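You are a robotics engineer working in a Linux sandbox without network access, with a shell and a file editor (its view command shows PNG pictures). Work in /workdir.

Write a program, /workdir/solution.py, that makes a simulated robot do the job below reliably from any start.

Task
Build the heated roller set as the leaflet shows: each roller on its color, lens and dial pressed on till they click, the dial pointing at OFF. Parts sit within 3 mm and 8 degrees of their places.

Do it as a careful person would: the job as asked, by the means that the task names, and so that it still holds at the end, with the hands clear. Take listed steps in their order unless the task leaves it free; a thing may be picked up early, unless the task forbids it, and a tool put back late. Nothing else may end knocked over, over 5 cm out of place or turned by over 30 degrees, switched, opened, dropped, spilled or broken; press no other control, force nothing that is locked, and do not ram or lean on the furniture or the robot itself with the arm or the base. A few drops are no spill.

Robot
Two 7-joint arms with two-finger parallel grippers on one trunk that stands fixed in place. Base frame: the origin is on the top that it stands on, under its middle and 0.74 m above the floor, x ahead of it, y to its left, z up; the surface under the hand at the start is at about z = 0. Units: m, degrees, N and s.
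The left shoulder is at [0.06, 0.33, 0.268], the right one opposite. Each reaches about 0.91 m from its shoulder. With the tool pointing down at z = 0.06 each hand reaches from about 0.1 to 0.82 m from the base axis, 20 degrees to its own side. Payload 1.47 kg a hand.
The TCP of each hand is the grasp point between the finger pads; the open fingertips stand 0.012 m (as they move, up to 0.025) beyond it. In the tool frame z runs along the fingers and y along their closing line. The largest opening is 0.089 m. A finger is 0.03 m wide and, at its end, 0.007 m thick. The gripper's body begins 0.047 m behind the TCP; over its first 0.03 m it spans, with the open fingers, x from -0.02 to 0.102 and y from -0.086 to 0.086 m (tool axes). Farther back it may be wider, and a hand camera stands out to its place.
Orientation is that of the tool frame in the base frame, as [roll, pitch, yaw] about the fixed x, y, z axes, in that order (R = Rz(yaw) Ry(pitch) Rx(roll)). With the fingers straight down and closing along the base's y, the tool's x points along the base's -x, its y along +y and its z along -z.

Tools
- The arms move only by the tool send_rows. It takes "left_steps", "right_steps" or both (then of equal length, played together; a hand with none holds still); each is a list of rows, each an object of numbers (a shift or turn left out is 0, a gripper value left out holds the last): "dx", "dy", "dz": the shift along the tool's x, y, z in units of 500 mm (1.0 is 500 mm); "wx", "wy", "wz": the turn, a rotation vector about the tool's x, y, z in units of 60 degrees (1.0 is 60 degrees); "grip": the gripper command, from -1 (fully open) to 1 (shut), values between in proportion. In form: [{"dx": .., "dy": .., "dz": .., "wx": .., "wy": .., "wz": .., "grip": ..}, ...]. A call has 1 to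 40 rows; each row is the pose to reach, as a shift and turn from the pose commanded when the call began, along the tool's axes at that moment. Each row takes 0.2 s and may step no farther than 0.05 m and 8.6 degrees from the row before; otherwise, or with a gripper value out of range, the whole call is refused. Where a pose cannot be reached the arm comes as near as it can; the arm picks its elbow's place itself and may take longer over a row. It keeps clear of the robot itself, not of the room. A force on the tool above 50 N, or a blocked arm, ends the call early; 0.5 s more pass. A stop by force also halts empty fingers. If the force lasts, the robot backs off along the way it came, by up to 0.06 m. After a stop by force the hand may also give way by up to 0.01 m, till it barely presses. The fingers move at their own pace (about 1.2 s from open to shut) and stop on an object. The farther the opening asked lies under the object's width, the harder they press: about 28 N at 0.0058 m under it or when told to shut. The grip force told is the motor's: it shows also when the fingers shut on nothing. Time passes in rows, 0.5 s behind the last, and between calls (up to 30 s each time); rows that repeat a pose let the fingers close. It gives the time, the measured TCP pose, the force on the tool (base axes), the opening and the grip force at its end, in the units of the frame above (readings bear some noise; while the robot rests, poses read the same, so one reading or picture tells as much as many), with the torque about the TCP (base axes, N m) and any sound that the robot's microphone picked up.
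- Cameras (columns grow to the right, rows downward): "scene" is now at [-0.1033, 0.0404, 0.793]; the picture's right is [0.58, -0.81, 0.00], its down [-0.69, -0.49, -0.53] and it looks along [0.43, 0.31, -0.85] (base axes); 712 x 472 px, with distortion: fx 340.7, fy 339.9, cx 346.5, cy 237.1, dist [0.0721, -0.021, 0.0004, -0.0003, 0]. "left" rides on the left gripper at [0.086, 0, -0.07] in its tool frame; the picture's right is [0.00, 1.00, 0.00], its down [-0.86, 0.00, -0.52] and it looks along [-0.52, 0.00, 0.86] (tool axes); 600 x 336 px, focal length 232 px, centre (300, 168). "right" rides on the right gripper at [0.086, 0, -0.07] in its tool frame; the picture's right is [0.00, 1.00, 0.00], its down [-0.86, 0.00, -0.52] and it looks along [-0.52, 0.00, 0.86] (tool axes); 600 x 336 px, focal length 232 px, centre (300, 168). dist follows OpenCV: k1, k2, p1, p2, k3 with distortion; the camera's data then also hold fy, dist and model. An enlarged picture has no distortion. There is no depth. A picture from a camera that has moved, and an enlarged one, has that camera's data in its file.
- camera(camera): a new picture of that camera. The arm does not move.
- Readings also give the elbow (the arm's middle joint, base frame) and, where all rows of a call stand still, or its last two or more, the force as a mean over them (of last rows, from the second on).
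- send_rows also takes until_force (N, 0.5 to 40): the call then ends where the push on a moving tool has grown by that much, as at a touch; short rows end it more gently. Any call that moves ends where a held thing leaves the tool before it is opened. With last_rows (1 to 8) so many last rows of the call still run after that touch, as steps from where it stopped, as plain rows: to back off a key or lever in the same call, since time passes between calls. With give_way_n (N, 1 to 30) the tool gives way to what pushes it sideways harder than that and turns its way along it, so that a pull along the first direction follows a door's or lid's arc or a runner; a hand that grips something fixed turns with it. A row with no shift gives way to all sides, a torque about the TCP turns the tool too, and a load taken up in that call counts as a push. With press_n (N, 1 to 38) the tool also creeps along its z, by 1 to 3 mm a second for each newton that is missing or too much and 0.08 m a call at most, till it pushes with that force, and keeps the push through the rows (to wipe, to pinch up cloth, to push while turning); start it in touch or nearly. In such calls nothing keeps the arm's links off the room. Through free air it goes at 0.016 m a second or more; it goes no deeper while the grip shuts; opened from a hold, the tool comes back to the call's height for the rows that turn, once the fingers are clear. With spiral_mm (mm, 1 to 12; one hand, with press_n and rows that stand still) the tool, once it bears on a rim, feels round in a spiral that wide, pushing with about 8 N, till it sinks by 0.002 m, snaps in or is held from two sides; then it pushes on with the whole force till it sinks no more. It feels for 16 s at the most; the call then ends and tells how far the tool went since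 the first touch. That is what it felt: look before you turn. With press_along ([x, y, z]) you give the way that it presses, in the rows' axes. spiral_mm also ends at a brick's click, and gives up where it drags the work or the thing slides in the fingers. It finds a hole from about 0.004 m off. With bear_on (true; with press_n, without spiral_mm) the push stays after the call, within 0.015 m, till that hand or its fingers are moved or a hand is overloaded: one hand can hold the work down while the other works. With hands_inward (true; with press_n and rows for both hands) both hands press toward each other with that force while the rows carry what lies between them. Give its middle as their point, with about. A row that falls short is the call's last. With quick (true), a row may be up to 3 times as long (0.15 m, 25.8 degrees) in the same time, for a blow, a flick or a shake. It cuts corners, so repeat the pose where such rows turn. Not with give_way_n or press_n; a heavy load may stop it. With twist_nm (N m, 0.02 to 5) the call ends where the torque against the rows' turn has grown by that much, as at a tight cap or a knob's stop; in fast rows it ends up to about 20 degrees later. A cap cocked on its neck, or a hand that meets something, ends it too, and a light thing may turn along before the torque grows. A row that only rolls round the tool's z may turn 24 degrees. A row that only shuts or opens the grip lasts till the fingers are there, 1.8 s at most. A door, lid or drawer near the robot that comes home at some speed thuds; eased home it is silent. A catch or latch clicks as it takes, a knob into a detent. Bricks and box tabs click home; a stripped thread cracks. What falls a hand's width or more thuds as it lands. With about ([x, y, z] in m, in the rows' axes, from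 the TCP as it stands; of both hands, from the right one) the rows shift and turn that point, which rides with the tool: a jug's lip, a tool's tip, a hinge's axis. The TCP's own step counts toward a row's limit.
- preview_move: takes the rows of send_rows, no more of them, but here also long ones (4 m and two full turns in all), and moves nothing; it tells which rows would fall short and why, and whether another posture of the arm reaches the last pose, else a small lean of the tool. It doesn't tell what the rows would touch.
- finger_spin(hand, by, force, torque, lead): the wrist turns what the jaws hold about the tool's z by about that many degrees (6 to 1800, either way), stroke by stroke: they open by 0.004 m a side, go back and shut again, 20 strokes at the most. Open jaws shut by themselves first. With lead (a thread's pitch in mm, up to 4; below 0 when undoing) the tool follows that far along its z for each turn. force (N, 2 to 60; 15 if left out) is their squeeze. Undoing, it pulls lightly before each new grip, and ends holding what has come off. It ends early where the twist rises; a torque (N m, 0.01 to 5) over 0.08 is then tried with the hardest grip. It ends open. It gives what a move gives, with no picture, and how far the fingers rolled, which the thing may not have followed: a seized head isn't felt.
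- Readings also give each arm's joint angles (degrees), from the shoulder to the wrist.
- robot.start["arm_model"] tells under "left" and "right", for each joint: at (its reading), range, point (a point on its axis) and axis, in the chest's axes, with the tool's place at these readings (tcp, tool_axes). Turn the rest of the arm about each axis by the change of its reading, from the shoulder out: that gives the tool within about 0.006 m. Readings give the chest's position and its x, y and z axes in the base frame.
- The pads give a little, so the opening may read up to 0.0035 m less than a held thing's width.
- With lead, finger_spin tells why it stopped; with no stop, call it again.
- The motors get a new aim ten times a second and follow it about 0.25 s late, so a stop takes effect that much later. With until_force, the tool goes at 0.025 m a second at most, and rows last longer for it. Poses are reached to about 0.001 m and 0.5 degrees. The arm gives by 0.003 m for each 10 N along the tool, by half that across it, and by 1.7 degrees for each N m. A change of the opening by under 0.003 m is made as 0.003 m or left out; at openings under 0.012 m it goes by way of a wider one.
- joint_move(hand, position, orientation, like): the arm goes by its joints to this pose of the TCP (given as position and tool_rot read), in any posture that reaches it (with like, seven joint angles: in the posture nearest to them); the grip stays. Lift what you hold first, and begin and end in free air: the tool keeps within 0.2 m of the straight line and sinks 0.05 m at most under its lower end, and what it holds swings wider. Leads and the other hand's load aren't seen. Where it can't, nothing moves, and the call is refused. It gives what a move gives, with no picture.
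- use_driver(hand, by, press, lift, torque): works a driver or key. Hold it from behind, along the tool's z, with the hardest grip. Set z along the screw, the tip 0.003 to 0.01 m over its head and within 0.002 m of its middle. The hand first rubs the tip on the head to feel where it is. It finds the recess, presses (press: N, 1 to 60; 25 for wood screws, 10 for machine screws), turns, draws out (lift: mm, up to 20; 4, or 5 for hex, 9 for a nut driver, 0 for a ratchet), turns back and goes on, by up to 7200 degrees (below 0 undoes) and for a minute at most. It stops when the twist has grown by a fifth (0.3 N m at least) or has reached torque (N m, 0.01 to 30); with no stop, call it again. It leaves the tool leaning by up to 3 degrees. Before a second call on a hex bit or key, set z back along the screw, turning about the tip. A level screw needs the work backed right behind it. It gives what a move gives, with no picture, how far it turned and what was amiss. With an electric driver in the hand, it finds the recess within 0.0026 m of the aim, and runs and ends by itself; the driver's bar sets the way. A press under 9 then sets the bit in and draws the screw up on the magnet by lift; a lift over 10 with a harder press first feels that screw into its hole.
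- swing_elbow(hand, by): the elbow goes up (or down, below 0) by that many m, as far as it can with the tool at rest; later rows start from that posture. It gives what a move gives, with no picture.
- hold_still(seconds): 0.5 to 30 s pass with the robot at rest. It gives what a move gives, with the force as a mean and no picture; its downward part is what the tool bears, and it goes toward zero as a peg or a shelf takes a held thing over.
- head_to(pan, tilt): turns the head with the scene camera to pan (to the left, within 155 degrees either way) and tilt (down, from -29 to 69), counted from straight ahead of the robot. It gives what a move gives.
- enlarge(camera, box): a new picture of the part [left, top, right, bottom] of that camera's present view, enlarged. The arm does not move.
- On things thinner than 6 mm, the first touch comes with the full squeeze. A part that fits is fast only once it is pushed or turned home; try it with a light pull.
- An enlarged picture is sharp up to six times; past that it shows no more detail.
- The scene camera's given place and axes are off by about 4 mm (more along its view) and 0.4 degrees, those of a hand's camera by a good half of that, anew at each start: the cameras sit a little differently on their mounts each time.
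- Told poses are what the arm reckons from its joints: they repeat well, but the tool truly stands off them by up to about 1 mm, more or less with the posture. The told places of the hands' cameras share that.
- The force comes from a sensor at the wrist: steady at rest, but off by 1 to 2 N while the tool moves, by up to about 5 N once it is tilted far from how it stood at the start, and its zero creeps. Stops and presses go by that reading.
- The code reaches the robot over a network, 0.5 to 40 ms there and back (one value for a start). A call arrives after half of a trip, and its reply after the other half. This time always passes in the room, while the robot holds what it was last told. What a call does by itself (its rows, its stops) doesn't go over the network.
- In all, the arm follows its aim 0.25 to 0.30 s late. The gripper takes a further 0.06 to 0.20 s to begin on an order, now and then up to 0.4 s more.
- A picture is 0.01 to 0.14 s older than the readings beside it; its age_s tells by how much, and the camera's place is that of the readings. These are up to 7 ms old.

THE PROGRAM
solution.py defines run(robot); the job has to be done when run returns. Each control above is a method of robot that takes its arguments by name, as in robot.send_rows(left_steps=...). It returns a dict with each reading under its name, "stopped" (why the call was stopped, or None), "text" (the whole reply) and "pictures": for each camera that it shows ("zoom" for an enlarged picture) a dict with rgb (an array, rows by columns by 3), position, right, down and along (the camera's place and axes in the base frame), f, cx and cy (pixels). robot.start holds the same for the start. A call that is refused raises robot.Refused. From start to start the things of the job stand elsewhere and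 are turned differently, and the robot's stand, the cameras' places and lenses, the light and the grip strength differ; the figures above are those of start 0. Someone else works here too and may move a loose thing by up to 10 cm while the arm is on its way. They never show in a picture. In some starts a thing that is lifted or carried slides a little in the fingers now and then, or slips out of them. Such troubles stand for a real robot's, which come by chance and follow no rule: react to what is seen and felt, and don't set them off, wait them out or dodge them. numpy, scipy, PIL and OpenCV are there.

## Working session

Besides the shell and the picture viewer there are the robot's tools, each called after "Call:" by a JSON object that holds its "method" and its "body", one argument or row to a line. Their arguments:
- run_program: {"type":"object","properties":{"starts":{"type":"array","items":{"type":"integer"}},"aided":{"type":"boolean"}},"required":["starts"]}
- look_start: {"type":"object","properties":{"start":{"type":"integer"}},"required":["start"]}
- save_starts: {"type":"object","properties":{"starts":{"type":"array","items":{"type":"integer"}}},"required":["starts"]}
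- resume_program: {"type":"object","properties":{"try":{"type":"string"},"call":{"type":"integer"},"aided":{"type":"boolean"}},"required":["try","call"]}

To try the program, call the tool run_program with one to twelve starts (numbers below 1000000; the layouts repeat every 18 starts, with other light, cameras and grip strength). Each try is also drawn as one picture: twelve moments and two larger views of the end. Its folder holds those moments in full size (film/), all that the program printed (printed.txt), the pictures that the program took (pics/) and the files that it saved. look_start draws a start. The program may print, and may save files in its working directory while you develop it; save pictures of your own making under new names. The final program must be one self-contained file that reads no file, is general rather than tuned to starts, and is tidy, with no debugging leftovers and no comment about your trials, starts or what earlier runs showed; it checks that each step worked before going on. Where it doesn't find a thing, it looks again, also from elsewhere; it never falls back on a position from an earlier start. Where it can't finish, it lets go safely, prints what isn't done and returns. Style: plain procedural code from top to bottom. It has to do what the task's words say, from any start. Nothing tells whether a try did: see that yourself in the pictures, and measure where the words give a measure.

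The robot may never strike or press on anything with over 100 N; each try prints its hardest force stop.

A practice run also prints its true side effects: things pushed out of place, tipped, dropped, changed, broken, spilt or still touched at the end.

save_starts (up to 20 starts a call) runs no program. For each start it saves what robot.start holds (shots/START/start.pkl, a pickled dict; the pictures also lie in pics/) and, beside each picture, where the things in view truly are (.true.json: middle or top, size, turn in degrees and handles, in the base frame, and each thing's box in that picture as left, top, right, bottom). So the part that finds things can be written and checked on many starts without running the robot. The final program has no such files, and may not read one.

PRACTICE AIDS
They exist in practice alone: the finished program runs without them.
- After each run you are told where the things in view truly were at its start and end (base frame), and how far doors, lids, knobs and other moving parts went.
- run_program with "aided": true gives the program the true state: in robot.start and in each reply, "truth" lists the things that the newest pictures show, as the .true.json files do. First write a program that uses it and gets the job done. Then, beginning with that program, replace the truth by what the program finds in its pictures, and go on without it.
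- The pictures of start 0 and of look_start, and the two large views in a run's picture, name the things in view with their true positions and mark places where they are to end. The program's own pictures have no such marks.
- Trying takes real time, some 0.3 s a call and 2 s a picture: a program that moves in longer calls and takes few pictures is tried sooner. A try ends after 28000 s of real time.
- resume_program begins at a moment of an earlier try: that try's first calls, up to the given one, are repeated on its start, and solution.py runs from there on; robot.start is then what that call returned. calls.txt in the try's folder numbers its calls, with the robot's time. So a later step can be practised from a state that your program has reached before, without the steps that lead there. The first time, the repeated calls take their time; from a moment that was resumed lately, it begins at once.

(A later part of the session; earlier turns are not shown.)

Call:
{"method": "run_program", "body": {
  "starts": [11,13]
}}

```text
start 11: the program ran to its end; ended at 634 s after 439 calls; force stops 0; side effects: none; picture: runs/033_start11/film.png
truly, at the start (base frame, m): roller heater middle [0.36, 0.181, 0.05], turned -86.0 degrees; roller deck middle [0.27, 0.433, 0.02], turned -90.0 degrees; large roller middle [0.407, -0.122, 0.031], turned -88.0 degrees; large roller middle [0.641, -0.038, 0.031], turned 110.0 degrees; medium roller middle [0.309, -0.115, 0.031], turned -90.0 degrees; small roller middle [0.526, 0.045, 0.031], turned -68.0 degrees; small roller middle [0.309, -0.053, 0.031], turned -90.0 degrees; small roller middle [0.429, -0.009, 0.031], turned -133.0 degrees; small roller middle [0.092, 0.056, 0.031], turned 41.0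 degrees; medium roller middle [0.309, 0.009, 0.031], turned -90.0 degrees; large roller middle [0.473, -0.065, 0.031], turned -96.0 degrees; large roller middle [0.356, -0.055, 0.031], turned -83.0 degrees; pin tub middle [0.135, 0.137, 0.018], turned -177.0 degrees; roller cover middle [0.417, 0.433, 0.05], turned -90.0 degrees; heat dial middle [0.174, -0.067, 0.009], turned 160.0 degrees; lamp lens middle [0.239, -0.142, 0.007], turned 43.0 degrees
truly, at the end (base frame, m): roller heater middle [0.36, 0.181, 0.05], turned -86.0 degrees; roller deck middle [0.385, 0.183, 0.061], turned -86.0 degrees; large roller middle [0.401, -0.032, 0.018], turned -136.0 degrees; large roller middle [0.408, 0.265, 0.083], turned 135.0 degrees; medium roller middle [0.309, -0.115, 0.031], turned -90.0 degrees; small roller middle [0.526, 0.045, 0.031], turned -68.0 degrees; small roller middle [0.309, -0.053, 0.031], turned -90.0 degrees; small roller middle [0.466, -0.022, 0.012], turned -52.0 degrees; small roller middle [0.092, 0.056, 0.031], turned 41.0 degrees; medium roller middle [0.309, 0.009, 0.031], turned -90.0 degrees; large roller middle [0.409, 0.225, 0.083], turned -99.0 degrees; large roller middle [0.186, 0.086, 0.018], turned 174.0 degrees; pin tub middle [0.135, 0.138, 0.018], turned -177.0 degrees; roller cover middle [0.417, 0.433, 0.05], turned -90.0 degrees; heat dial middle [0.174, -0.067, 0.009], turned 160.0 degrees; lamp lens middle [0.239, -0.142, 0.007], turned 43.0 degrees
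    [105] DROP large roller 0.5032 [524.06 114.79 144.23]
the large roller is no longer between the fingers
    [160] DROP large roller 0.7125 [395.34 144.63 174.03]
the large roller is no longer between the fingers
    [167] moved small roller [429.09  -9.56   0.02]
things round the large roller are not as they were
things round the large roller are not as they were
the fingers were stopped on their way to the large roller
    [383] DROP large roller 0.205 [317.65  67.35 283.1 ]
the large roller is no longer between the fingers
things round the large roller are not as they were
the large roller stopped 49 mm over its seat
the large roller stopped 49 mm over its seat
the large roller stopped 49 mm over its seat
the large roller stopped 49 mm over its seat
Stopped: the large roller could not be seated
Not done: large roller, large roller, medium roller, medium roller, small roller, small roller, small roller, small roller, dial, lens, pin tub, cover
    [634] cpu 100.5203 pictures 122
real 1023

start 13: the program ran to its end; ended at 462 s after 295 calls; force stops 0; side effects: none; picture: runs/033_start13/film.png
truly, at the start (base frame, m): roller heater middle [0.321, 0.293, 0.05], turned 2.0 degrees; large roller middle [0.359, -0.022, 0.031], turned -78.0 degrees; large roller middle [0.454, 0.014, 0.031], turned -92.0 degrees; medium roller middle [0.29, -0.007, 0.031], turned -49.0 degrees; small roller middle [0.335, 0.162, 0.031], turned -27.0 degrees; small roller middle [0.309, 0.046, 0.031], turned -90.0 degrees; small roller middle [0.435, 0.083, 0.031], turned -103.0 degrees; small roller middle [0.156, 0.203, 0.031], turned 29.0 degrees; medium roller middle [0.309, 0.109, 0.031], turned -90.0 degrees; large roller middle [0.529,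 -0.016, 0.031], turned 138.0 degrees; large roller middle [0.359, 0.054, 0.031], turned -157.0 degrees; roller cover middle [0.405, 0.52, 0.05], turned -87.0 degrees; heat dial middle [0.211, 0.095, 0.009], turned -47.0 degrees; lamp lens middle [0.128, 0.078, 0.007], turned -127.0 degrees; roller set leaflet middle [0.586, 0.3, 0.133], turned -90.0 degrees; face plate middle [0.405, -0.127, 0.011], turned -90.0 degrees
truly, at the end (base frame, m): roller heater middle [0.321, 0.294, 0.05], turned 2.0 degrees; roller deck middle [0.32, 0.319, 0.061], turned 2.0 degrees; large roller middle [0.359, -0.022, 0.031], turned -78.0 degrees; large roller middle [0.334, 0.058, 0.017], turned 34.0 degrees; medium roller middle [0.29, -0.007, 0.031], turned -49.0 degrees; small roller middle [0.319, 0.185, 0.031], turned -79.0 degrees; small roller middle [0.308, 0.046, 0.031], turned -91.0 degrees; small roller middle [0.435, 0.083, 0.031], turned -103.0 degrees; small roller middle [0.156, 0.203, 0.031], turned 29.0 degrees; medium roller middle [0.308, 0.109, 0.031], turned -89.0 degrees; large roller middle [0.529, -0.016, 0.031], turned 138.0 degrees; large roller middle [0.328, 0.143, 0.017], turned -158.0 degrees; roller cover middle [0.405, 0.52, 0.05], turned -87.0 degrees; heat dial middle [0.211, 0.095, 0.009], turned -47.0 degrees; lamp lens middle [0.128, 0.078, 0.007], turned -127.0 degrees; face plate middle [0.405, -0.127, 0.011], turned -90.0 degrees
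    [106] DROP large roller 0.3227 [320.65 147.29 161.5 ]
the large roller is no longer between the fingers
    [133] moved small roller [334.94 161.61  -0.06]
things round the large roller are not as they were
things round the large roller are not as they were
things round the large roller are not as they were
the large roller stopped 49 mm over its seat
the large roller stopped 49 mm over its seat
the large roller stopped 49 mm over its seat
the large roller stopped 49 mm over its seat
Stopped: the large roller could not be seated
Not done: large roller, large roller, large roller, large roller, medium roller, medium roller, small roller, small roller, small roller, small roller, dial, lens, pin tu
    [462] cpu 95.8844 pictures 89
real 727
```

```bash
cd /workdir && wc -l src/*.py dev/debug.py dev/drops.py && cat dev/drops.py && cat dev/debug.py && ls runs | tail -12
```

```text
   31 src/00_head.py
  121 src/10_geom.py
  166 src/15_models.py
  127 src/20_robot.py
  237 src/30_move.py
  187 src/40_see.py
  158 src/45_find.py
  224 src/50_look.py
  162 src/60_plan.py
  397 src/70_handle.py
   56 src/90_run.py
   45 dev/debug.py
   15 dev/drops.py
 1926 total

DROP_KINDS=('large','medium','small')
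_seat=seat; DROPPED=set(); _rng=[]
def seat(part,posture):
    i=next(i for i,p in enumerate(parts) if p is part)
    if not _rng: _rng.append(np.random.default_rng(int(abs(now['left mount'][0,3])*1e9)))
    if part['kind'] in DROP_KINDS and i not in DROPPED:
        DROPPED.add(i); hand=part['hand']; park(OTHER[hand]); share=_rng[0].uniform(0.15,1.0); up=_rng[0].uniform(0,0.04)
        B=link_frames(hand,posture)[7][0]; A=tool(hand)
        slide(hand,shift(z=max(0,0.205+up-A[2,3]))@A); A=tool(hand)
        d=(B[:3,3]-A[:3,3])*(1,1,0); rows=rows_between(A,pose(d*share)@A,0.035)
        for r in rows[-3:]: r['grip']=-1.0
        call('send_rows',**{hand+'_steps':rows}); call('hold_still',seconds=1.0); set_opening(hand,0)
        log('DROP',part['name'],share,part['T'][:3,3]*1e3); check_hold(hand,{'stopped':None})
    _seat(part,posture)


import pickle, time
np.set_printoptions(precision=2, suppress=True, linewidth=200)
def twist(T): return np.r_[T[:3,3]*1e3,Rotation.from_matrix(T[:3,:3]).as_rotvec(degrees=True)]
CALLS=[0]; SHOTS=[]
def log(*a): print('   ',f"[{now.get('t',0):.0f}]",*[round(float(x),4) if isinstance(x,(float,np.floating)) else x for x in a])
def snap(): return dict(now={k:v for k,v in now.items() if k!='robot'},room=dict(room),parts=[dict(p) for p in parts])
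_note=note
def note(reply):
    if 't' in reply: now['t']=reply['t']
    if reply.get('stopped'): log('STOP',reply['stopped'].split('; the commanded')[0].replace('the force on the tool changed by as much as was asked','touch'))
    if 'heard' in reply.get('text','') or reply.get('heard'): log('SOUND',repr(reply.get('heard')),[l for l in reply['text'].split('\n') if 'heard' in l])
    return _note(reply)
_mv=make_view
def make_view(shot,T):
    if 'busy hand' in now: SHOTS.append(dict(shot=shot,T=T,**snap()))
    return _mv(shot,T)
def dump():
    pickle.dump(SHOTS,open('shots.pkl','wb')); log('cpu',time.process_time(),'pictures',len(SHOTS))
def call(name, **a):
    try: r=getattr(now["robot"],name)(**a)
    except now['robot'].Refused as e:
        log('REFUSED',name,np.array(a.get('like',0)),joints(a['hand']) if 'hand' in a else '',str(e)[:400]); raise Refusal(str(e))
    if name=='joint_move':
        note(r); d=np.abs(joints(a['hand'])-a['like']).max()
        if d>4: log('joint_move off',np.array(a['like']),joints(a['hand']))
    return note(r)
ATTEMPTS=8
_print=print
def print(*a): _print(*a,file=LOGF,flush=True)
class _L:
    lines=[]
    def write(self,s): self.lines.append(s)
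    def flush(self): pass
LOGF=_L()
_run=run
def run(robot):
    t0=time.time()
    try: _run(robot)
    finally:
        text=''.join(LOGF.lines); open('log.txt','w').write(text)
        for l in text.split('\n'):
            if l and (not l.startswith('    ') or any(w in l for w in ('DROP','moved','cpu'))): _print(l[:170])
        _print('real',round(time.time()-t0))
030_start0
030_start10
030_start4
030_start5
030_start6
030_start7
030_start8
030_start9
031_start4
032_start4
033_start11
033_start13
```

```bash
cd /workdir && cat src/00_head.py src/10_geom.py src/15_models.py
```

```text
"""Builds the heated roller set: deck, rollers, dial, lens, pin tub and cover, in the leaflet's order."""

import re
from itertools import pairwise

import cv2
import numpy as np
from numpy.linalg import inv, norm
from scipy.sparse.csgraph import dijkstra
from scipy.spatial.transform import Rotation

HANDS = ("left", "right")
OTHER = {"left": "right", "right": "left"}

now = {}      # the robot, its newest readings and where its hand cameras sit
room = {}     # fixed obstacles by name, each a list of solids
parts = []    # what is known of each piece of the set


class Trouble(Exception):
    """A step did not work out; the message says what was seen or felt."""


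class Refusal(Trouble):
    """The robot refused a call, and nothing moved."""


class GiveUp(Exception):
    """The job cannot be finished."""


# ---------------------------------------------------------------------------
# Poses (4 x 4 matrices; metres and degrees) and solids
# ---------------------------------------------------------------------------

def pose(p=(0, 0, 0), R=np.eye(3)):
    T = np.zeros(np.broadcast_shapes(np.shape(p)[:-1], np.shape(R)[:-2]) + (4, 4))
    T[..., :3, :3], T[..., :3, 3], T[..., 3, 3] = R, p, 1
    return T


def shift(x=0.0, y=0.0, z=0.0):
    return pose(np.stack(np.broadcast_arrays(x, y, z), -1))


def turn(axis, degrees):
    a = np.radians(degrees)
    T = pose(np.zeros(np.shape(a) + (3,)))
    i, j = {"x": (1, 2), "y": (2, 0), "z": (0, 1)}[axis]
    T[..., i, i] = T[..., j, j] = np.cos(a)
    T[..., j, i], T[..., i, j] = np.sin(a), -np.sin(a)
    return T


def flat_pose(x, y, z, yaw=0.0):
    return shift(x, y, z) @ turn("z", yaw)


def apply(T, points):
    """The points (n x 3) moved by one pose, or by each of several."""
    return np.asarray(points, float) @ np.swapaxes(T[..., :3, :3], -1, -2) + T[..., None, :3, 3]


def unit(v):
    return v / np.maximum(norm(v, axis=-1, keepdims=True), 1e-12)


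def axis_pose(p, z):
    """A pose at p whose z axis points along z."""
    z = unit(np.asarray(z, float))
    x = unit(np.cross((0, 1, 0) if abs(z[2]) > 0.7 else (0, 0, 1), z))
    return pose(p, np.column_stack([x, np.cross(z, x), z]))


def yaw_of(T):
    return np.degrees(np.arctan2(T[..., 1, 0], T[..., 0, 0]))


def lean_of(T):
    return np.degrees(np.arccos(np.clip(T[..., 2, 2], -1, 1)))


def wrap(angle, period=360):
    return (angle + period / 2) % period - period / 2


def gap(A, B):
    """Distance and angle between two poses."""
    cosine = (np.sum(A[..., :3, :3] * B[..., :3, :3], (-1, -2)) - 1) / 2
    return norm(A[..., :3, 3] - B[..., :3, 3], axis=-1), np.degrees(np.arccos(np.clip(cosine, -1, 1)))


# A solid is (pose, half sizes, radius of its upright edges, thickness of a rounded skin).

def block(x, y, z, corner=0.0, skin=0.0):
    return pose(np.mean([x, y, z], 1)), np.ptp([x, y, z], axis=1) / 2, corner, skin


def drum(radius, z, x=0.0, y=0.0):
    return block((x - radius, x + radius), (y - radius, y + radius), z, radius)


def rod(a, b, radius):
    a, b = np.array(a, float), np.array(b, float)
    return axis_pose((a + b) / 2, b - a), np.array([0, 0, norm(b - a) / 2]), 0.0, radius


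def moved(T, solids):
    return [(T @ place, half, corner, skin) for place, half, corner, skin in solids]


def packed(solids):
    places, halves, corners, skins = map(np.array, zip(*solids))
    return inv(places), halves, corners, skins


def distances(points, pack, which=slice(None)):
    """Signed distance of the points to each of the packed solids (solids x points)."""
    inverse, half, corner, skin = (field[which] for field in pack)
    d = np.abs(apply(inverse, points)) - half[:, None]
    x, y, z = d[..., 0] + corner[:, None], d[..., 1] + corner[:, None], d[..., 2]
    flat = np.sqrt(np.maximum(x, 0) ** 2 + np.maximum(y, 0) ** 2) + np.minimum(np.maximum(x, y), 0) - corner[:, None]
    outside = np.sqrt(np.maximum(flat, 0) ** 2 + np.maximum(z, 0) ** 2)
    return outside + np.minimum(np.maximum(flat, z), 0) - skin[:, None]


def probes(solids):
    """Balls (x, y, z, radius) that fill the solids."""
    balls = []
    for place, half, corner, skin in solids:
        spacing = max(0.008, skin, half.max() / 2 * (skin == 0))
        axes = [np.linspace(-h, h, int(np.ceil(2 * h / spacing - 1e-6)) + 1) for h in half]
        p = np.stack(np.meshgrid(*axes), -1).reshape(-1, 3)
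        core = np.clip(p[:, :2], corner - half[:2], half[:2] - corner)
        p[:, :2] = core + unit(p[:, :2] - core) * np.minimum(norm(p[:, :2] - core, axis=1, keepdims=True), corner)
        balls.append(np.column_stack([apply(place, p), np.full(len(p), skin)]))
    return np.vstack(balls)


def clearance(frames, balls, pack, enough=0.04):
    """For each frame, how far the balls that ride on it stay from the packed solids (at most `enough`)."""
    middle = (balls[:, :3].min(0) + balls[:, :3].max(0)) / 2
    reach = np.max(norm(balls[:, :3] - middle, axis=1) + balls[:, 3])
    which, frame = np.nonzero(distances(apply(frames, [middle])[:, 0], pack) < reach + enough)
    least = np.full(len(frames), enough)
    for k in range(0, len(frame), 2000):
        some = slice(k, k + 2000)
        near = distances(apply(frames[frame[some]], balls[:, :3]), pack, which[some]) - balls[:, 3]
        np.minimum.at(least, frame[some], near.min(1))
    return least


# ---------------------------------------------------------------------------
# What the things look like (sizes in this section are in millimetres)
# ---------------------------------------------------------------------------
# A model has convex `pieces`, whose outlines are its edges in a picture, `solids` to keep clear of,
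# `marks` (colour, points, their normals), the ways it `rests` on a level top (the usual one first), and the
# `period` of its symmetry.

# Ranges of hue, saturation and brightness, with the table's white as 1.
COLOURS = {
    "purple": [((250, 282), (0.27, 1), (0.1, 9))], "orange": [((13, 38), (0.38, 1), (0.12, 9))],
    "green": [((110, 150), (0.25, 1), (0.1, 9))], "pink": [((325, 348), (0.3, 1), (0.2, 9))],
    "red": [((349, 372), (0.42, 1), (0.2, 9)), ((349, 372), (0.55, 1), (0.08, 9))],
    "blue": [((203, 229), (0.16, 0.38), (0.22, 0.8))], "lilac": [((231, 320), (0.08, 0.26), (0.36, 1.1))],
    "dark": [((0, 360), (0, 0.16), (0, 0.55)), ((0, 360), (0, 0.3), (0, 0.2))], "pale": [((0, 360), (0, 0.2), (0.66, 9))],
}
ROLLERS = {"large": (17.5, "purple"), "medium": (14.5, "orange"), "small": (11.5, "green")}
POSTS = [(side * 40 * k, side * 28, kind) for side in (1, -1)
         for k, kind in zip(range(-2, 3), ("large", "large", "medium", "small", "small"))]
SMALL = ("dial", "lens")
WIDE = ("deck", "cover")
UP = np.array([0, 0, 1.0])


def mm(values):
    return np.array(values, float) / 1000


def hull(profile, x=0, y=0, stretch=(0, 0)):
    """The corners of a body turned from (radius, height) pairs, drawn out to a rounded box by `stretch`."""
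    a = np.radians(np.add.outer((0, 90, 180, 270), np.linspace(0, 90, 11)))
    circle = np.stack([np.cos(a), np.sin(a)], -1)
    centres = np.sign(circle[:, 5:6]) * stretch + (x, y)
    return mm(np.vstack([np.column_stack([(centres + r * circle).reshape(-1, 2), np.full(a.size, z)]) for r, z in profile]))


def box(half_x, half_y, z, corner=0, y=0):
    return block(mm((-half_x, half_x)), mm((y - half_y, y + half_y)), mm(z), corner / 1000)


def can(radius, z, x=0, y=0):
    return drum(radius / 1000, mm(z), x / 1000, y / 1000)


def spots(xs, ys, z):
    return mm([(x, y, z) for x in xs for y in ys])


def ring(radius, heights, count=8, x=0, y=0):
    a = np.arange(count) * 2 * np.pi / count
    return np.vstack([mm(np.column_stack([x + radius * np.cos(a), y + radius * np.sin(a), z + 0 * a])) for z in heights])


def side_mark(colour, radius, heights):
    points = ring(radius, heights, 12)
    return colour, points, unit(points * (1, 1, 0))


def model_of(pieces, solids, marks, period, rests=(np.eye(4),), yaws=None):
    corners = np.vstack(pieces)
    return {"pieces": pieces, "solids": solids, "marks": marks, "period": period, "rests": rests, "yaws": yaws,
            "middle": UP * corners[:, 2].max() / 2, "size": norm(np.ptp(corners, axis=0)) / 2}


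def lying(radius, height):
    return shift(z=radius / 1000) @ turn("y", 90) @ shift(z=-height / 2000)


def flipped(height):
    return shift(z=height / 1000) @ turn("x", 180)


def cylinder_rests(radius, height):
    return np.eye(4), lying(radius, height), flipped(height)


def roller_model(r, colour):
    pieces = [hull([(3.55, 62.1)]), hull([(r - 1, 62)]), hull([(r, 57.9), (r, 61), (r - 1, 62)]),
              hull([(r - 0.9, 5.2), (r - 0.9, 57)]), hull([(r - 0.5, 0), (r, 0.5), (r, 4.2)])]
    marks = [side_mark(colour, r - 1.5, (5, 22, 39, 56)), (colour, ring(r - 3, [62]), UP), ("pale", ring(1, [62], 4), UP),
             ("not pale", ring(1, [0], 4), -UP)]
    solids = [can(r - 0.9, (0, 62)), can(r, (0, 4.2)), can(r, (57.9, 62))]
    return model_of(pieces, solids, marks, 0, cylinder_rests(r, 62))


def heater_model():
    posts = [(x, y + 25) for x, y, _ in POSTS]
    pieces = [hull([(12, 42)], stretch=(106, 74)), hull([(0, 42), (0, 48)], y=25, stretch=(106, 52)),
              hull([(17, 42)], -75, -59), hull([(4.4, 42)], 0, -59), hull([(3, 42), (3, 51.4), (2, 52.4)], 70, -59)]
    pieces += [hull([(6, 48), (6, 94.4), (3.5, 100)], x, y) for x, y in posts] + [hull([(3.5, 100)], x, y) for x, y in posts]
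    solids = [box(118, 86, (0, 42), 12), box(106, 52, (42, 48), y=25), can(3, (42, 52), 70, -59)]
    marks = [("pale", np.vstack([spots((-106, 106), (-74, -37, 0, 37, 74), 42), spots((-53, 0, 53), (-74, 74), 42)]), UP),
             ("blue", np.vstack([spots((-135, 135), (-50, 0, 50), 20), spots((-80, -30, 30, 80), (-103, 103), 20)]), UP)]
    return model_of(pieces, solids + [can(6, (44, 100), x, y) for x, y in posts], marks, 360)


def deck_model():
    pieces = [hull([(4, 0), (4, 4)], stretch=(101.7, 48)), hull([(1, 4), (1, 25), (0, 26)], stretch=(28.8, 1.9))]
    pieces += [hull([(r, 4.2)], x, y) for x, y, kind in POSTS for r in (7.9, ROLLERS[kind][0] + 1.55)]
    marks = [(colour, np.vstack([ring(r / 2 + 4.7, [4], 4, x, y) for x, y, size in POSTS if size == kind]), UP)
             for kind, (r, colour) in ROLLERS.items()]
    marks.insert(0, ("dark", spots((-95, -60, 0, 60, 95), (0,), 4), UP))
    return model_of(pieces, [box(106, 52, (0, 4), 4), box(30, 3, (4, 26))], marks, 180)


def cover_model():
    pieces = [hull([(2.2, 81.5), (2.2, 97.2), (1.55, 98.75), (0, 99.4)], stretch=(32.5, 4.45)),
              hull([(2.4, 0), (2.4, 79.1), (1.7, 80.8), (0, 81.5)], stretch=(107.7, 53.6))]
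    marks = [("dark", spots((-29, -15, 0, 15, 29), (0,), 92), UP),
             ("lilac", np.vstack([spots((-98, -60, 60, 98), (-42, 0, 42), 81), spots((0,), (-42, 42), 81)]), UP)]
    return model_of(pieces, [box(110, 56, (0, 81.5)), box(35, 6.8, (81, 99.4))], marks, 180)


def dial_model():
    pieces = [hull([(12.9, 17)]), hull([(14, 0), (14, 15.9), (12.9, 17)]), hull([(0, 17.3)], y=7.3, stretch=(1.3, 5.3))]
    marks = [side_mark("dark", 12.5, (8,)), ("dark", ring(9, [17])[np.r_[:1, 4:8]], UP),
             ("pale", spots((0,), (4.5, 7, 9.5), 17), UP), ("not dark", ring(23, [8]), UP)]
    return model_of(pieces, [can(14, (0, 17))], marks, 360, cylinder_rests(14, 17))


def lens_model():
    pieces = [hull([(7, 7), (7, 16.4), (4.7, 18.9), (0, 19.4)]), hull([(3, 0), (4, 0.9), (4, 7)])]
    marks = [side_mark("red", 5.5, (9, 12, 15)), ("red", ring(2, (2, 4, 6), 4), np.zeros(3)),
             ("not red", np.vstack([ring(8.5, [2]), ring(3, [-5, 25], 4)]), np.zeros(3))]
    return model_of(pieces, [can(7, (7, 19.4)), can(4, (0, 7))], marks, 0, (lying(7, 19.4), np.eye(4)))


def tub_model():
    pieces = [hull([(16.55, 28.3), (16.55, 34.4), (16.1, 34.8)]), hull([(14.7, 0), (15.9, 1.2), (15.9, 28.3)])]
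    marks = [("pink", ring(13.5, [35]), UP), side_mark("pink", 16, (31.5,)), side_mark("not pink", 16, (4, 20))]
    return model_of(pieces, [can(15.9, (0, 35)), can(16.5, (28.3, 35))], marks, 0, cylinder_rests(16.2, 35))


def leaflet_model():
    board = turn("x", 60)
    lines = [((-201, s), (201, s)) for s in (10, 101, 187, 276)] + [((u, 0), (u, 305)) for u in (-210, 210)]
    lines += [((0, 10), (0, 276)), ((-100, 101), (-100, 276)), ((100, 101), (100, 276))]
    pieces = [apply(board, mm([a + (0,), b + (0,)])) for a, b in lines]
    marks = [("pale", spots((-190, -165, -30, 30, 170, 190), (25, 50, 75), 0)),
             ("not pale", np.vstack([spots((65, 100, 135), (50, 72), 0), spots((-120, -100, -80), (52, 70), 0)]))]
    marks = [(colour, apply(board, points), board[:3, 2]) for colour, points in marks]
    solids = moved(board, [box(210, 152.5, (-40, 0), y=152.5)]) + [box(210, 70, (0, 140), y=150)]
    return model_of(pieces, solids, marks, 360, yaws=np.arange(-114, -65, 3))


def mat_model():
    marks = [(colour, points, UP) for colour, x, y in (("blue", 334, 136), ("not blue", 352, 153))
             for points in (spots(range(-320, 321, 40), (-y, y), 0), *(spots((end,), range(-120, 121, 20), 0) for end in (x, -x)))]
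    return model_of([hull([(0, 0)], stretch=(343.5, 144.5))], [], marks, 180, yaws=np.arange(-96, -83, 2))


def peg_model():
    marks = [("pale", ring(1.5, [9], 4), UP), ("blue", ring(13, [4]), UP)]
    return model_of([hull([(5.3, 0), (5.3, 8), (3.8, 10)]), hull([(3.8, 10)])], [can(5.5, (0, 10))], marks, 0)


def holder_model():
    marks = [("pale", spots((-9, 9), (-9, 0, 9), 9), UP), ("not pale", ring(1.5, [8], 4), UP), ("blue", ring(24, [4]), UP)]
    pieces = [hull([(3, 9)], stretch=(10, 10)), hull([(4.6, 9)])]
    return model_of(pieces, [box(13, 13, (0, 9), 3)], marks, 90)


MODELS = {kind: roller_model(r, colour) for kind, (r, colour) in ROLLERS.items()}
MODELS.update(heater=heater_model(), deck=deck_model(), cover=cover_model(), dial=dial_model(), lens=lens_model(),
              tub=tub_model(), leaflet=leaflet_model(), mat=mat_model(), peg=peg_model(), holder=holder_model())
```

```bash
cd /workdir && cat src/20_robot.py src/30_move.py
```

```text
# ---------------------------------------------------------------------------
# The robot's shape and kinematics
# ---------------------------------------------------------------------------

SIDE = {"left": 1, "right": -1}
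SHOULDER = {hand: np.array([0.06, 0.33 * SIDE[hand], 0.268]) for hand in HANDS}
JOINT_LOW = np.array([-175, -116, -175, -3, -175, -95, -175.0])
JOINT_HIGH = np.array([175, 118, 175, 181, 175, 178, 175.0])
JOINT_LEVER = np.array([0.7, 0.7, 0.5, 0.55, 0.25, 0.3, 0.12])
WIDEST = 0.0889

# Joints, tool and links with all joints at zero, measured from the shoulder.
JOINT_POINTS = np.array([[0, 0, 0], [0, 0, 0], [0, 0, 0.293], [0.0525, 0, 0.293], [-0.025, 0, 0.6355],
                         [-0.025, 0, 0.6355], [-0.101, 0, 0.7325]])
TOOL_AT_ZERO = shift(-0.101, 0, 0.8823) @ turn("z", 180)
PEDESTAL = [rod((0, 0, -0.25), (0, 0, -0.1), 0.05), rod((0, 0, -0.1), (0, 0, 0), 0.058), drum(0.065, (-0.268, -0.255))]
LEFT_LINKS = {  # (radius, corner points) for each link; the right arm is its mirror image
    2: (0.048, [(0, 0.015, 0), (0, -0.08, 0), (0, -0.08, 0.115), (0, 0, 0.125), (0, 0, 0.2)]),
    3: (0.048, [(0, 0, 0.2), (0.0525, -0.005, 0.293), (0.0525, 0.07, 0.293)]),
    4: (0.044, [(0.0525, 0.07, 0.293), (-0.025, 0.07, 0.385), (-0.025, 0, 0.39), (-0.025, 0, 0.46)]),
    5: (0.041, [(-0.025, 0, 0.46), (-0.025, 0, 0.51), (-0.02, 0.03, 0.55), (-0.025, 0.055, 0.6355)]),
    6: (0.042, [(-0.025, 0, 0.6355), (-0.101, 0, 0.63), (-0.101, 0, 0.7)]),
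}
LINKS = {hand: {link: [rod(a, b, radius) for a, b in pairwise(np.array(points) * (1, SIDE[hand], 1))]
                for link, (radius, points) in LEFT_LINKS.items()} for hand in HANDS}
LINK_BALLS = {(hand, link): probes(LINKS[hand][link]) for hand in HANDS for link in LEFT_LINKS}
LINK_PACKS = {(hand, link): packed(LINKS[hand][link]) for hand in HANDS for link in LEFT_LINKS}
MAST = [drum(0.047, (0, 0.052)), drum(0.037, (0.05, 0.09)), block((-0.105, 0.075), (-0.028, 0.028), (0.088, 0.114)),
        block((-0.105, -0.03), (-0.042, 0.042), (0.088, 0.114)), rod((0, 0, 0.11), (-0.055, 0, 0.34), 0.024),
        rod((-0.055, 0, 0.34), (-0.14, 0, 0.74), 0.024), rod((-0.12, -0.04, 0.79), (-0.12, 0.04, 0.79), 0.08)]


def fingertip(opening):
    """How far the fingertips stand beyond the TCP at this opening."""
    return np.sqrt(0.055 ** 2 - (opening / 2 - 0.009) ** 2) - 0.031


def finger_solids(opening):
    tip, solids = fingertip(opening), []
    for side in (1, -1):
        y = side * (opening / 2 + np.array([0, 0.007, 0.0065, 0.012]))
        knuckle = (0, side * (0.041 + 0.4 * opening), tip - 0.076)
        solids += [block((-0.016, 0.016), y[:2], (tip - 0.011, tip)),
                   block((-0.0095, 0.0095), y[[2, 2]], (tip - 0.036, tip - 0.016), skin=0.0065),
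                   rod((0, y[3], tip - 0.046), knuckle, 0.013), rod(knuckle, (0, side * 0.04, -0.09), 0.012)]
    return solids


PALM = [block((-0.004, 0.004), (-0.024, 0.024), (-0.125, -0.075), skin=0.03), rod((0, 0, -0.14), (0, 0, -0.165), 0.046),
        rod((0.089, 0, -0.078), (0.095, 0, -0.088), 0.019), rod((0.035, 0, -0.122), (0.09, 0, -0.085), 0.009),
        block((-0.047, -0.04), (-0.009, 0.009), (-0.11, -0.09), skin=0.012)]
PALM_BALLS = probes(PALM)


def link_frames(hand, q):
    """For each posture: the frames of the pedestal (0) and the links (1 to 6), and the tool's pose (7)."""
    q = np.atleast_2d(q)
    frames = [pose(np.tile(SHOULDER[hand], (len(q), 1)))]
    for j, point in enumerate(JOINT_POINTS):
        step = turn("y", q[:, j]) if j % 2 else turn("z", -SIDE[hand] * q[:, j])
        step[:, :3, 3] = point - step[:, :3, :3] @ point
        frames.append(frames[-1] @ step)
    return frames[:7] + [frames[7] @ TOOL_AT_ZERO]


def postures(hand, tools, rolls=np.arange(-165, 166, 6.0)):
    """Joint angles that reach each tool pose: four for each angle of the last joint, NaN where there are none."""
    sense = -SIDE[hand]
    upper, fore = JOINT_POINTS[3], JOINT_POINTS[4] - JOINT_POINTS[3]
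    frame6 = (tools @ inv(TOOL_AT_ZERO))[:, None] @ shift(*JOINT_POINTS[6]) @ turn("z", -sense * rolls)
    wrist = apply(frame6, [JOINT_POINTS[5] - JOINT_POINTS[6]])[..., 0, :] - SHOULDER[hand]
    d = np.einsum("...ji,...j->...i", frame6[..., :3, :3], wrist)
    found = []
    with np.errstate(invalid="ignore"):
        bend = np.arccos((np.sum(d * d, -1) - upper @ upper - fore @ fore) / (2 * norm(upper) * norm(fore)))
        q4 = np.degrees(bend + np.arctan2(upper[0], upper[2]) - np.arctan2(fore[0], fore[2]))
        arm = turn("y", -q4)[..., :3, :3] @ upper + fore
        for branch in (1, -1):
            q6 = np.degrees(branch * np.arccos(arm[..., 2] / np.hypot(d[..., 0], d[..., 2]))
                            - np.arctan2(d[..., 0], d[..., 2]))
            d5 = (turn("y", q6)[..., :3, :3] @ d[..., None])[..., 0] * np.sign(arm[..., :1])
            q5 = -np.degrees(np.arctan2(d5[..., 1], d5[..., 0]))
            R = frame6 @ turn("y", -q6) @ turn("z", -q5) @ turn("y", -q4)
            for flip in (1, -1):
                q1 = np.degrees(np.arctan2(flip * R[..., 1, 2], flip * R[..., 0, 2]))
                q3 = np.degrees(np.arctan2(flip * R[..., 2, 1], -flip * R[..., 2, 0]))
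                found.append(np.stack([sense * q1, flip * lean_of(R), sense * q3, q4, sense * q5, wrap(q6),
                                       rolls + 0 * q4], -1))
    q = np.concatenate(found, 1)
    q[~well_defined(q)] = np.nan
    return q


def wrist_lean(q):
    """How far the line from the shoulder to the wrist leans from the upright (degrees)."""
    wrist = JOINT_POINTS[3] + turn("y", q[..., 3])[..., :3, :3] @ (JOINT_POINTS[4] - JOINT_POINTS[3])
    lift, swivel = np.radians(q[..., 1]), np.radians(q[..., 2])
    height = np.cos(lift) * wrist[..., 2] - np.sin(lift) * np.cos(swivel) * wrist[..., 0]
    return np.degrees(np.arccos(np.clip(height / norm(wrist, axis=-1), -1, 1)))


def well_defined(q):
    """Inside the joints' ranges, off the postures in which two joints line up, and with the wrist bent its usual way."""
    inside = np.all((q > JOINT_LOW + 5) & (q < JOINT_HIGH - 5), -1)
    return inside & (np.abs(q[..., 1]) > 8) & (q[..., 1] > -70) & (q[..., 5] > 12) & (q[..., 3] > 35) & (wrist_lean(q) > 20)


def arm_solids(hand, q=None):
    """The arm as it stands, or as it would in the posture q."""
    frames = link_frames(hand, joints(hand) if q is None else q)
    T = tool(hand) if q is None else frames[7][0]
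    solids = moved(frames[0][0], PEDESTAL) + moved(T, PALM + finger_solids(now[hand + "_opening"]))
    return solids + [solid for link in LEFT_LINKS for solid in moved(frames[link][0], LINKS[hand][link])]


def arm_clearance(hand, q, pack, hand_balls):
    """How far the links stay from the obstacles, and the whole arm from itself; the hand's own room isn't counted."""
    frames = link_frames(hand, q)
    base = packed(moved(pose(SHOULDER[hand]), PEDESTAL))
    around = [clearance(frames[link], LINK_BALLS[hand, link], pack) for link in LEFT_LINKS]
    within = []
    for link, balls, others in ((5, LINK_BALLS[hand, 5], (2,)), (6, LINK_BALLS[hand, 6], (2,)), (7, hand_balls, (2, 3, 4, 5))):
        within.append(clearance(frames[link], balls, base))
        within += [clearance(inv(frames[k]) @ frames[link], balls, LINK_PACKS[hand, k]) + 0.01 * (k == 5) for k in others]
    return np.minimum(np.min(around, 0) - 0.005, np.min(within, 0) + 0.008)


# ---------------------------------------------------------------------------
# Moving
# ---------------------------------------------------------------------------

TRAVEL_FLOOR = block((-2, 2), (-2, 2), (-1, 0.055))
PARKED = {"left": np.array([-20, -32, 0, 108, 0, 100, 0.0]), "right": np.array([-15, -40, 0, 125, 0, 90, 0.0])}
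PLAY = 0.010          # how much wider than a part the fingers open
dice = np.random.default_rng(0)


def note(reply):
    """Keep the readings of a reply, and let held and seated parts follow what carries them."""
    now.update({key: value for key, value in reply.items() if key.startswith(HANDS)})
    for part in parts:
        if part["hand"]:
            part["T"] = tool(part["hand"]) @ part["in_hand"]
        elif part["seated"]:
            part["T"] = None if parts[0]["T"] is None else seat_of(part)
    for sound in re.findall("snap|click|pop", str(reply.get("heard"))):
        now["clicked"] = sound != "pop"
    return reply


def call(name, **arguments):
    try:
        return note(getattr(now["robot"], name)(**arguments))
    except now["robot"].Refused as reason:
        raise Refusal(f"{name} was refused: {reason}") from reason


def tool(hand):
    return pose(now[hand + "_position"], Rotation.from_euler("xyz", now[hand + "_tool_rot"], degrees=True).as_matrix())


def joints(hand):
    return np.array(now[hand + "_joint angles"], float)


def held_by(hand):
    return next((part for part in parts if part["hand"] == hand), None)


def seat_of(part):
    return parts[0]["T"] @ part["seat"]


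def lose(part):
    part.update(hand=None, last=part["T"], T=None)
    note({})


def solids_of(part):
    return moved(part["T"], MODELS[part["kind"]]["solids"])


def things(without=()):
    """The solids of the room and of all parts whose place is known."""
    known = [part for part in parts if part["T"] is not None and not any(part is other for other in without)]
    return [solid for group in list(room.values()) + list(map(solids_of, known)) for solid in group]


def open_hand(width):
    """Balls that fill a hand whose fingers stand ready for a part of this width."""
    return probes(PALM + finger_solids(width + PLAY))


def hand_balls(hand):
    part = held_by(hand)
    load = moved(part["in_hand"], MODELS[part["kind"]]["solids"]) if part else []
    return probes(PALM + finger_solids(now[hand + "_opening"]) + load)


def effort(a, b):
    """A measure of how long the way between two postures takes."""
    step = np.abs(a - b)
    return step.max(-1) + 0.2 * step[..., :6].sum(-1)


def strain(q):
    """A price for postures that leave the arm little room to make corrections."""
    near_end = np.maximum(25 - np.minimum(q - JOINT_LOW, JOINT_HIGH - q), 0).sum(-1)
    lined_up = np.maximum((16, 55, 30) - np.abs(q[..., [1, 3, 5]]), 0).sum(-1)
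    return 4 * near_end + 3 * lined_up + 0.4 * np.abs(q[..., [2, 4]]).sum(-1)


def reach(hand, tools, back, balls, part=None, cargo=(), margin=0.001, other=None):
    """The price of reaching each tool pose straight from `back` (a shift) away, inf where there is no way, and the
    best posture to hover in. The hand may touch the part, and the links must keep off the cargo. The other arm
    counts as parked unless its solids are given."""
    back = np.broadcast_to(back, (len(tools), 3))
    other_arm = other or arm_solids(OTHER[hand], PARKED[OTHER[hand]])
    solids = things([part]) + other_arm
    pack, other_pack = packed(solids), packed(other_arm)
    price, best = np.full(len(tools), np.inf), np.full((len(tools), 7), np.nan)
    left = np.nonzero(apply(tools, balls[:, :3])[..., 2].min(1) > 0.0005)[0]
    hand_room, arm_gap = np.ones((2, len(tools)))
    for share in (0, 0.1, 0.25, 0.5, 0.75, 1):
        on_way = pose(share * back[left]) @ tools[left]
        free = clearance(on_way, balls, pack)
        arm_gap[left] = np.minimum(arm_gap[left], clearance(on_way, balls, other_pack))
        hand_room[left] = np.minimum(hand_room[left], free if share else 1)
        left = left[free > margin]
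    low, high = postures(hand, tools[left]), postures(hand, pose(back[left]) @ tools[left])
    k, j = np.nonzero(np.abs(low - high).max(-1) < 50)
    low, high, k = low[k, j], high[k, j], left[k]
    cost = 0.4 * effort(high, joints(hand)) + strain(low) + strain(high) / 2 + 30000 * np.maximum(0.008 - hand_room[k], 0)
    cost += 20000 * np.maximum(0.028 - arm_gap[k], 0) * (other is None)
    for shunned in now[hand + " dead ends"]:
        cost += 600 * (np.abs(high - shunned)[:, :6].max(1) < 25)
    pack = packed(solids + list(cargo) + [TRAVEL_FLOOR])
    for some in np.array_split(np.argsort(cost), len(k) // 150 + 1):
        some = some[cost[some] < price[k[some]]]
        if len(some):
            arm_room = np.minimum(*[arm_clearance(hand, q[some], pack, balls) for q in (low, high)])
            total = np.where(arm_room > 0.008, cost[some] + 8000 * np.maximum(0.03 - arm_room, 0), np.inf)
            for i, value in zip(some, total):
                if value < price[k[i]]:
                    price[k[i]], best[k[i]] = value, high[i]
    return price, best


def dead_end(hand, goal, words):
    """The trouble to raise for a posture that was not reached; later plans shun that posture."""
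    now[hand + " dead ends"].append(goal)
    return Trouble(f"the {hand} arm {words}")


def route(hand, goal, refused):
    """Postures that lead, by straight moves of the joints, from the present one to the goal."""
    pack, balls = packed(things([held_by(hand)]) + arm_solids(OTHER[hand]) + [TRAVEL_FLOOR]), hand_balls(hand)
    ends = np.array([joints(hand), goal])

    def room_at(q):
        return np.minimum(arm_clearance(hand, q, pack, balls), clearance(link_frames(hand, q)[7], balls, pack))

    def free(q):
        away = np.maximum(np.abs(q[:, None] - ends).max(-1) - 15, 0)
        return room_at(q) >= np.minimum((room_at_ends - 0.003 + 0.0003 * away).min(1), margin)

    def passable(a, b):
        if any(np.abs(np.array([a, b]) - move).max() < 3 for move in refused):
            return False
        share = np.linspace(0, 1, int(np.radians(np.abs(b - a)) @ JOINT_LEVER / 0.03) + 3)[:, None]
        q = a + share * (b - a)
        p = link_frames(hand, q)[7][:, :3, 3]
        direct = norm(p - p[0] - share * (p[-1] - p[0]), axis=1).max() < 0.18 and p[:, 2].min() > min(p[0, 2], p[-1, 2]) - 0.04
        locked = a[1] * b[1] < 0 and abs(abs(q[np.argmin(np.abs(q[:, 1])), 2]) - 90) < 28
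        regular = not locked and wrist_lean(q).min() > min(17, wrist_lean(a) - 1)
        return direct and regular and free(q[::4]).all() and free(q).all()

    room_at_ends = room_at(ends)
    if room_at_ends[1] < -0.002:
        raise dead_end(hand, goal, "has no room where it was to go")
    for count, margin in ((0, 0.02), (200, 0.02), (400, 0.014), (900, 0.009)):
        nodes = ends[0] + (ends[1] - ends[0]) * dice.uniform(-0.3, 1.3, (count, 1)).clip(0, 1)
        nodes += dice.normal(size=(count, 7)) * dice.choice((12, 25, 50), (count, 1))
        nodes = nodes[well_defined(nodes)]
        nodes = np.vstack([ends, nodes[free(nodes)] if len(nodes) else nodes])
        cost, tried = effort(nodes[:, None], nodes) + 50, set()
        for _ in range(count + 1):
            total, before = dijkstra(cost, indices=0, return_predecessors=True)
            if np.isinf(total[1]):
                break
            path = [1]
            while path[0]:
                path.insert(0, before[path[0]])
            for a, b in pairwise(path):
                if (a, b) not in tried and not passable(nodes[a], nodes[b]):
                    cost[a, b] = cost[b, a] = 0
                    break
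                tried.add((a, b))
            else:
                return nodes[path[1:]]
    raise dead_end(hand, goal, "found no free way")


def travel(hand, goal):
    """Take the arm through free air to this posture."""
    refused, now[hand + " way out"] = [], UP
    for _ in range(10):
        for q in route(hand, goal, refused):
            T, move = link_frames(hand, q)[7][0], np.array([joints(hand), q])
            angles = Rotation.from_matrix(T[:3, :3]).as_euler("xyz", degrees=True)
            try:
                reply = call("joint_move", hand=hand, position=T[:3, 3].tolist(), orientation=angles.tolist(), like=q.tolist())
            except Refusal:
                refused.append(move)
                break
            check_hold(hand, reply)
            if reply["stopped"]:
                raise Trouble(f"the {hand} arm was stopped on its way: {reply['stopped']}")
            if np.abs(joints(hand) - q).max() > 12:
                break
        else:
            return check_hold(hand, call("hold_still", seconds=0.5))
    raise dead_end(hand, goal, "did not follow its way")


def park(hand):
    if np.abs(joints(hand) - PARKED[hand])[:6].max() > 12:
        travel(hand, PARKED[hand])


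def go(hand, goal):
    """Travel to a posture, with the other arm out of the way."""
    park(OTHER[hand])
    travel(hand, goal)


def check_hold(hand, reply):
    """Notice it when the held part has left the fingers."""
    part = held_by(hand)
    if part and reply["stopped"]:
        call("hold_still", seconds=1.0)
    if part and now[hand + "_opening"] < max(part["width"] - 0.007, 0.0012):
        lose(part)
        raise Trouble(f"the {part['name']} is no longer between the fingers")
    return reply


def rows_between(start, goal, step=0.04):
    change = inv(start) @ goal
    move, spin = change[:3, 3], Rotation.from_matrix(change[:3, :3]).as_rotvec(degrees=True)
    count = int(min(40, max(1, np.ceil(norm(move) / step), np.ceil(norm(spin) / 6))))
    whole = np.concatenate([move / 0.5, spin / 60])
    return [dict(zip(("dx", "dy", "dz", "wx", "wy", "wz"), (whole * k / count).tolist())) for k in range(1, count + 1)]


def slide(hand, goal, step=0.02, **options):
    """Move the tool in a straight line."""
    return check_hold(hand, call("send_rows", **{hand + "_steps": rows_between(tool(hand), goal, step)}, **options))


def set_opening(hand, opening):
    return call("send_rows", **{hand + "_steps": [{"grip": float(np.clip(1 - 2 * opening / WIDEST, -1, 1))}]})
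```

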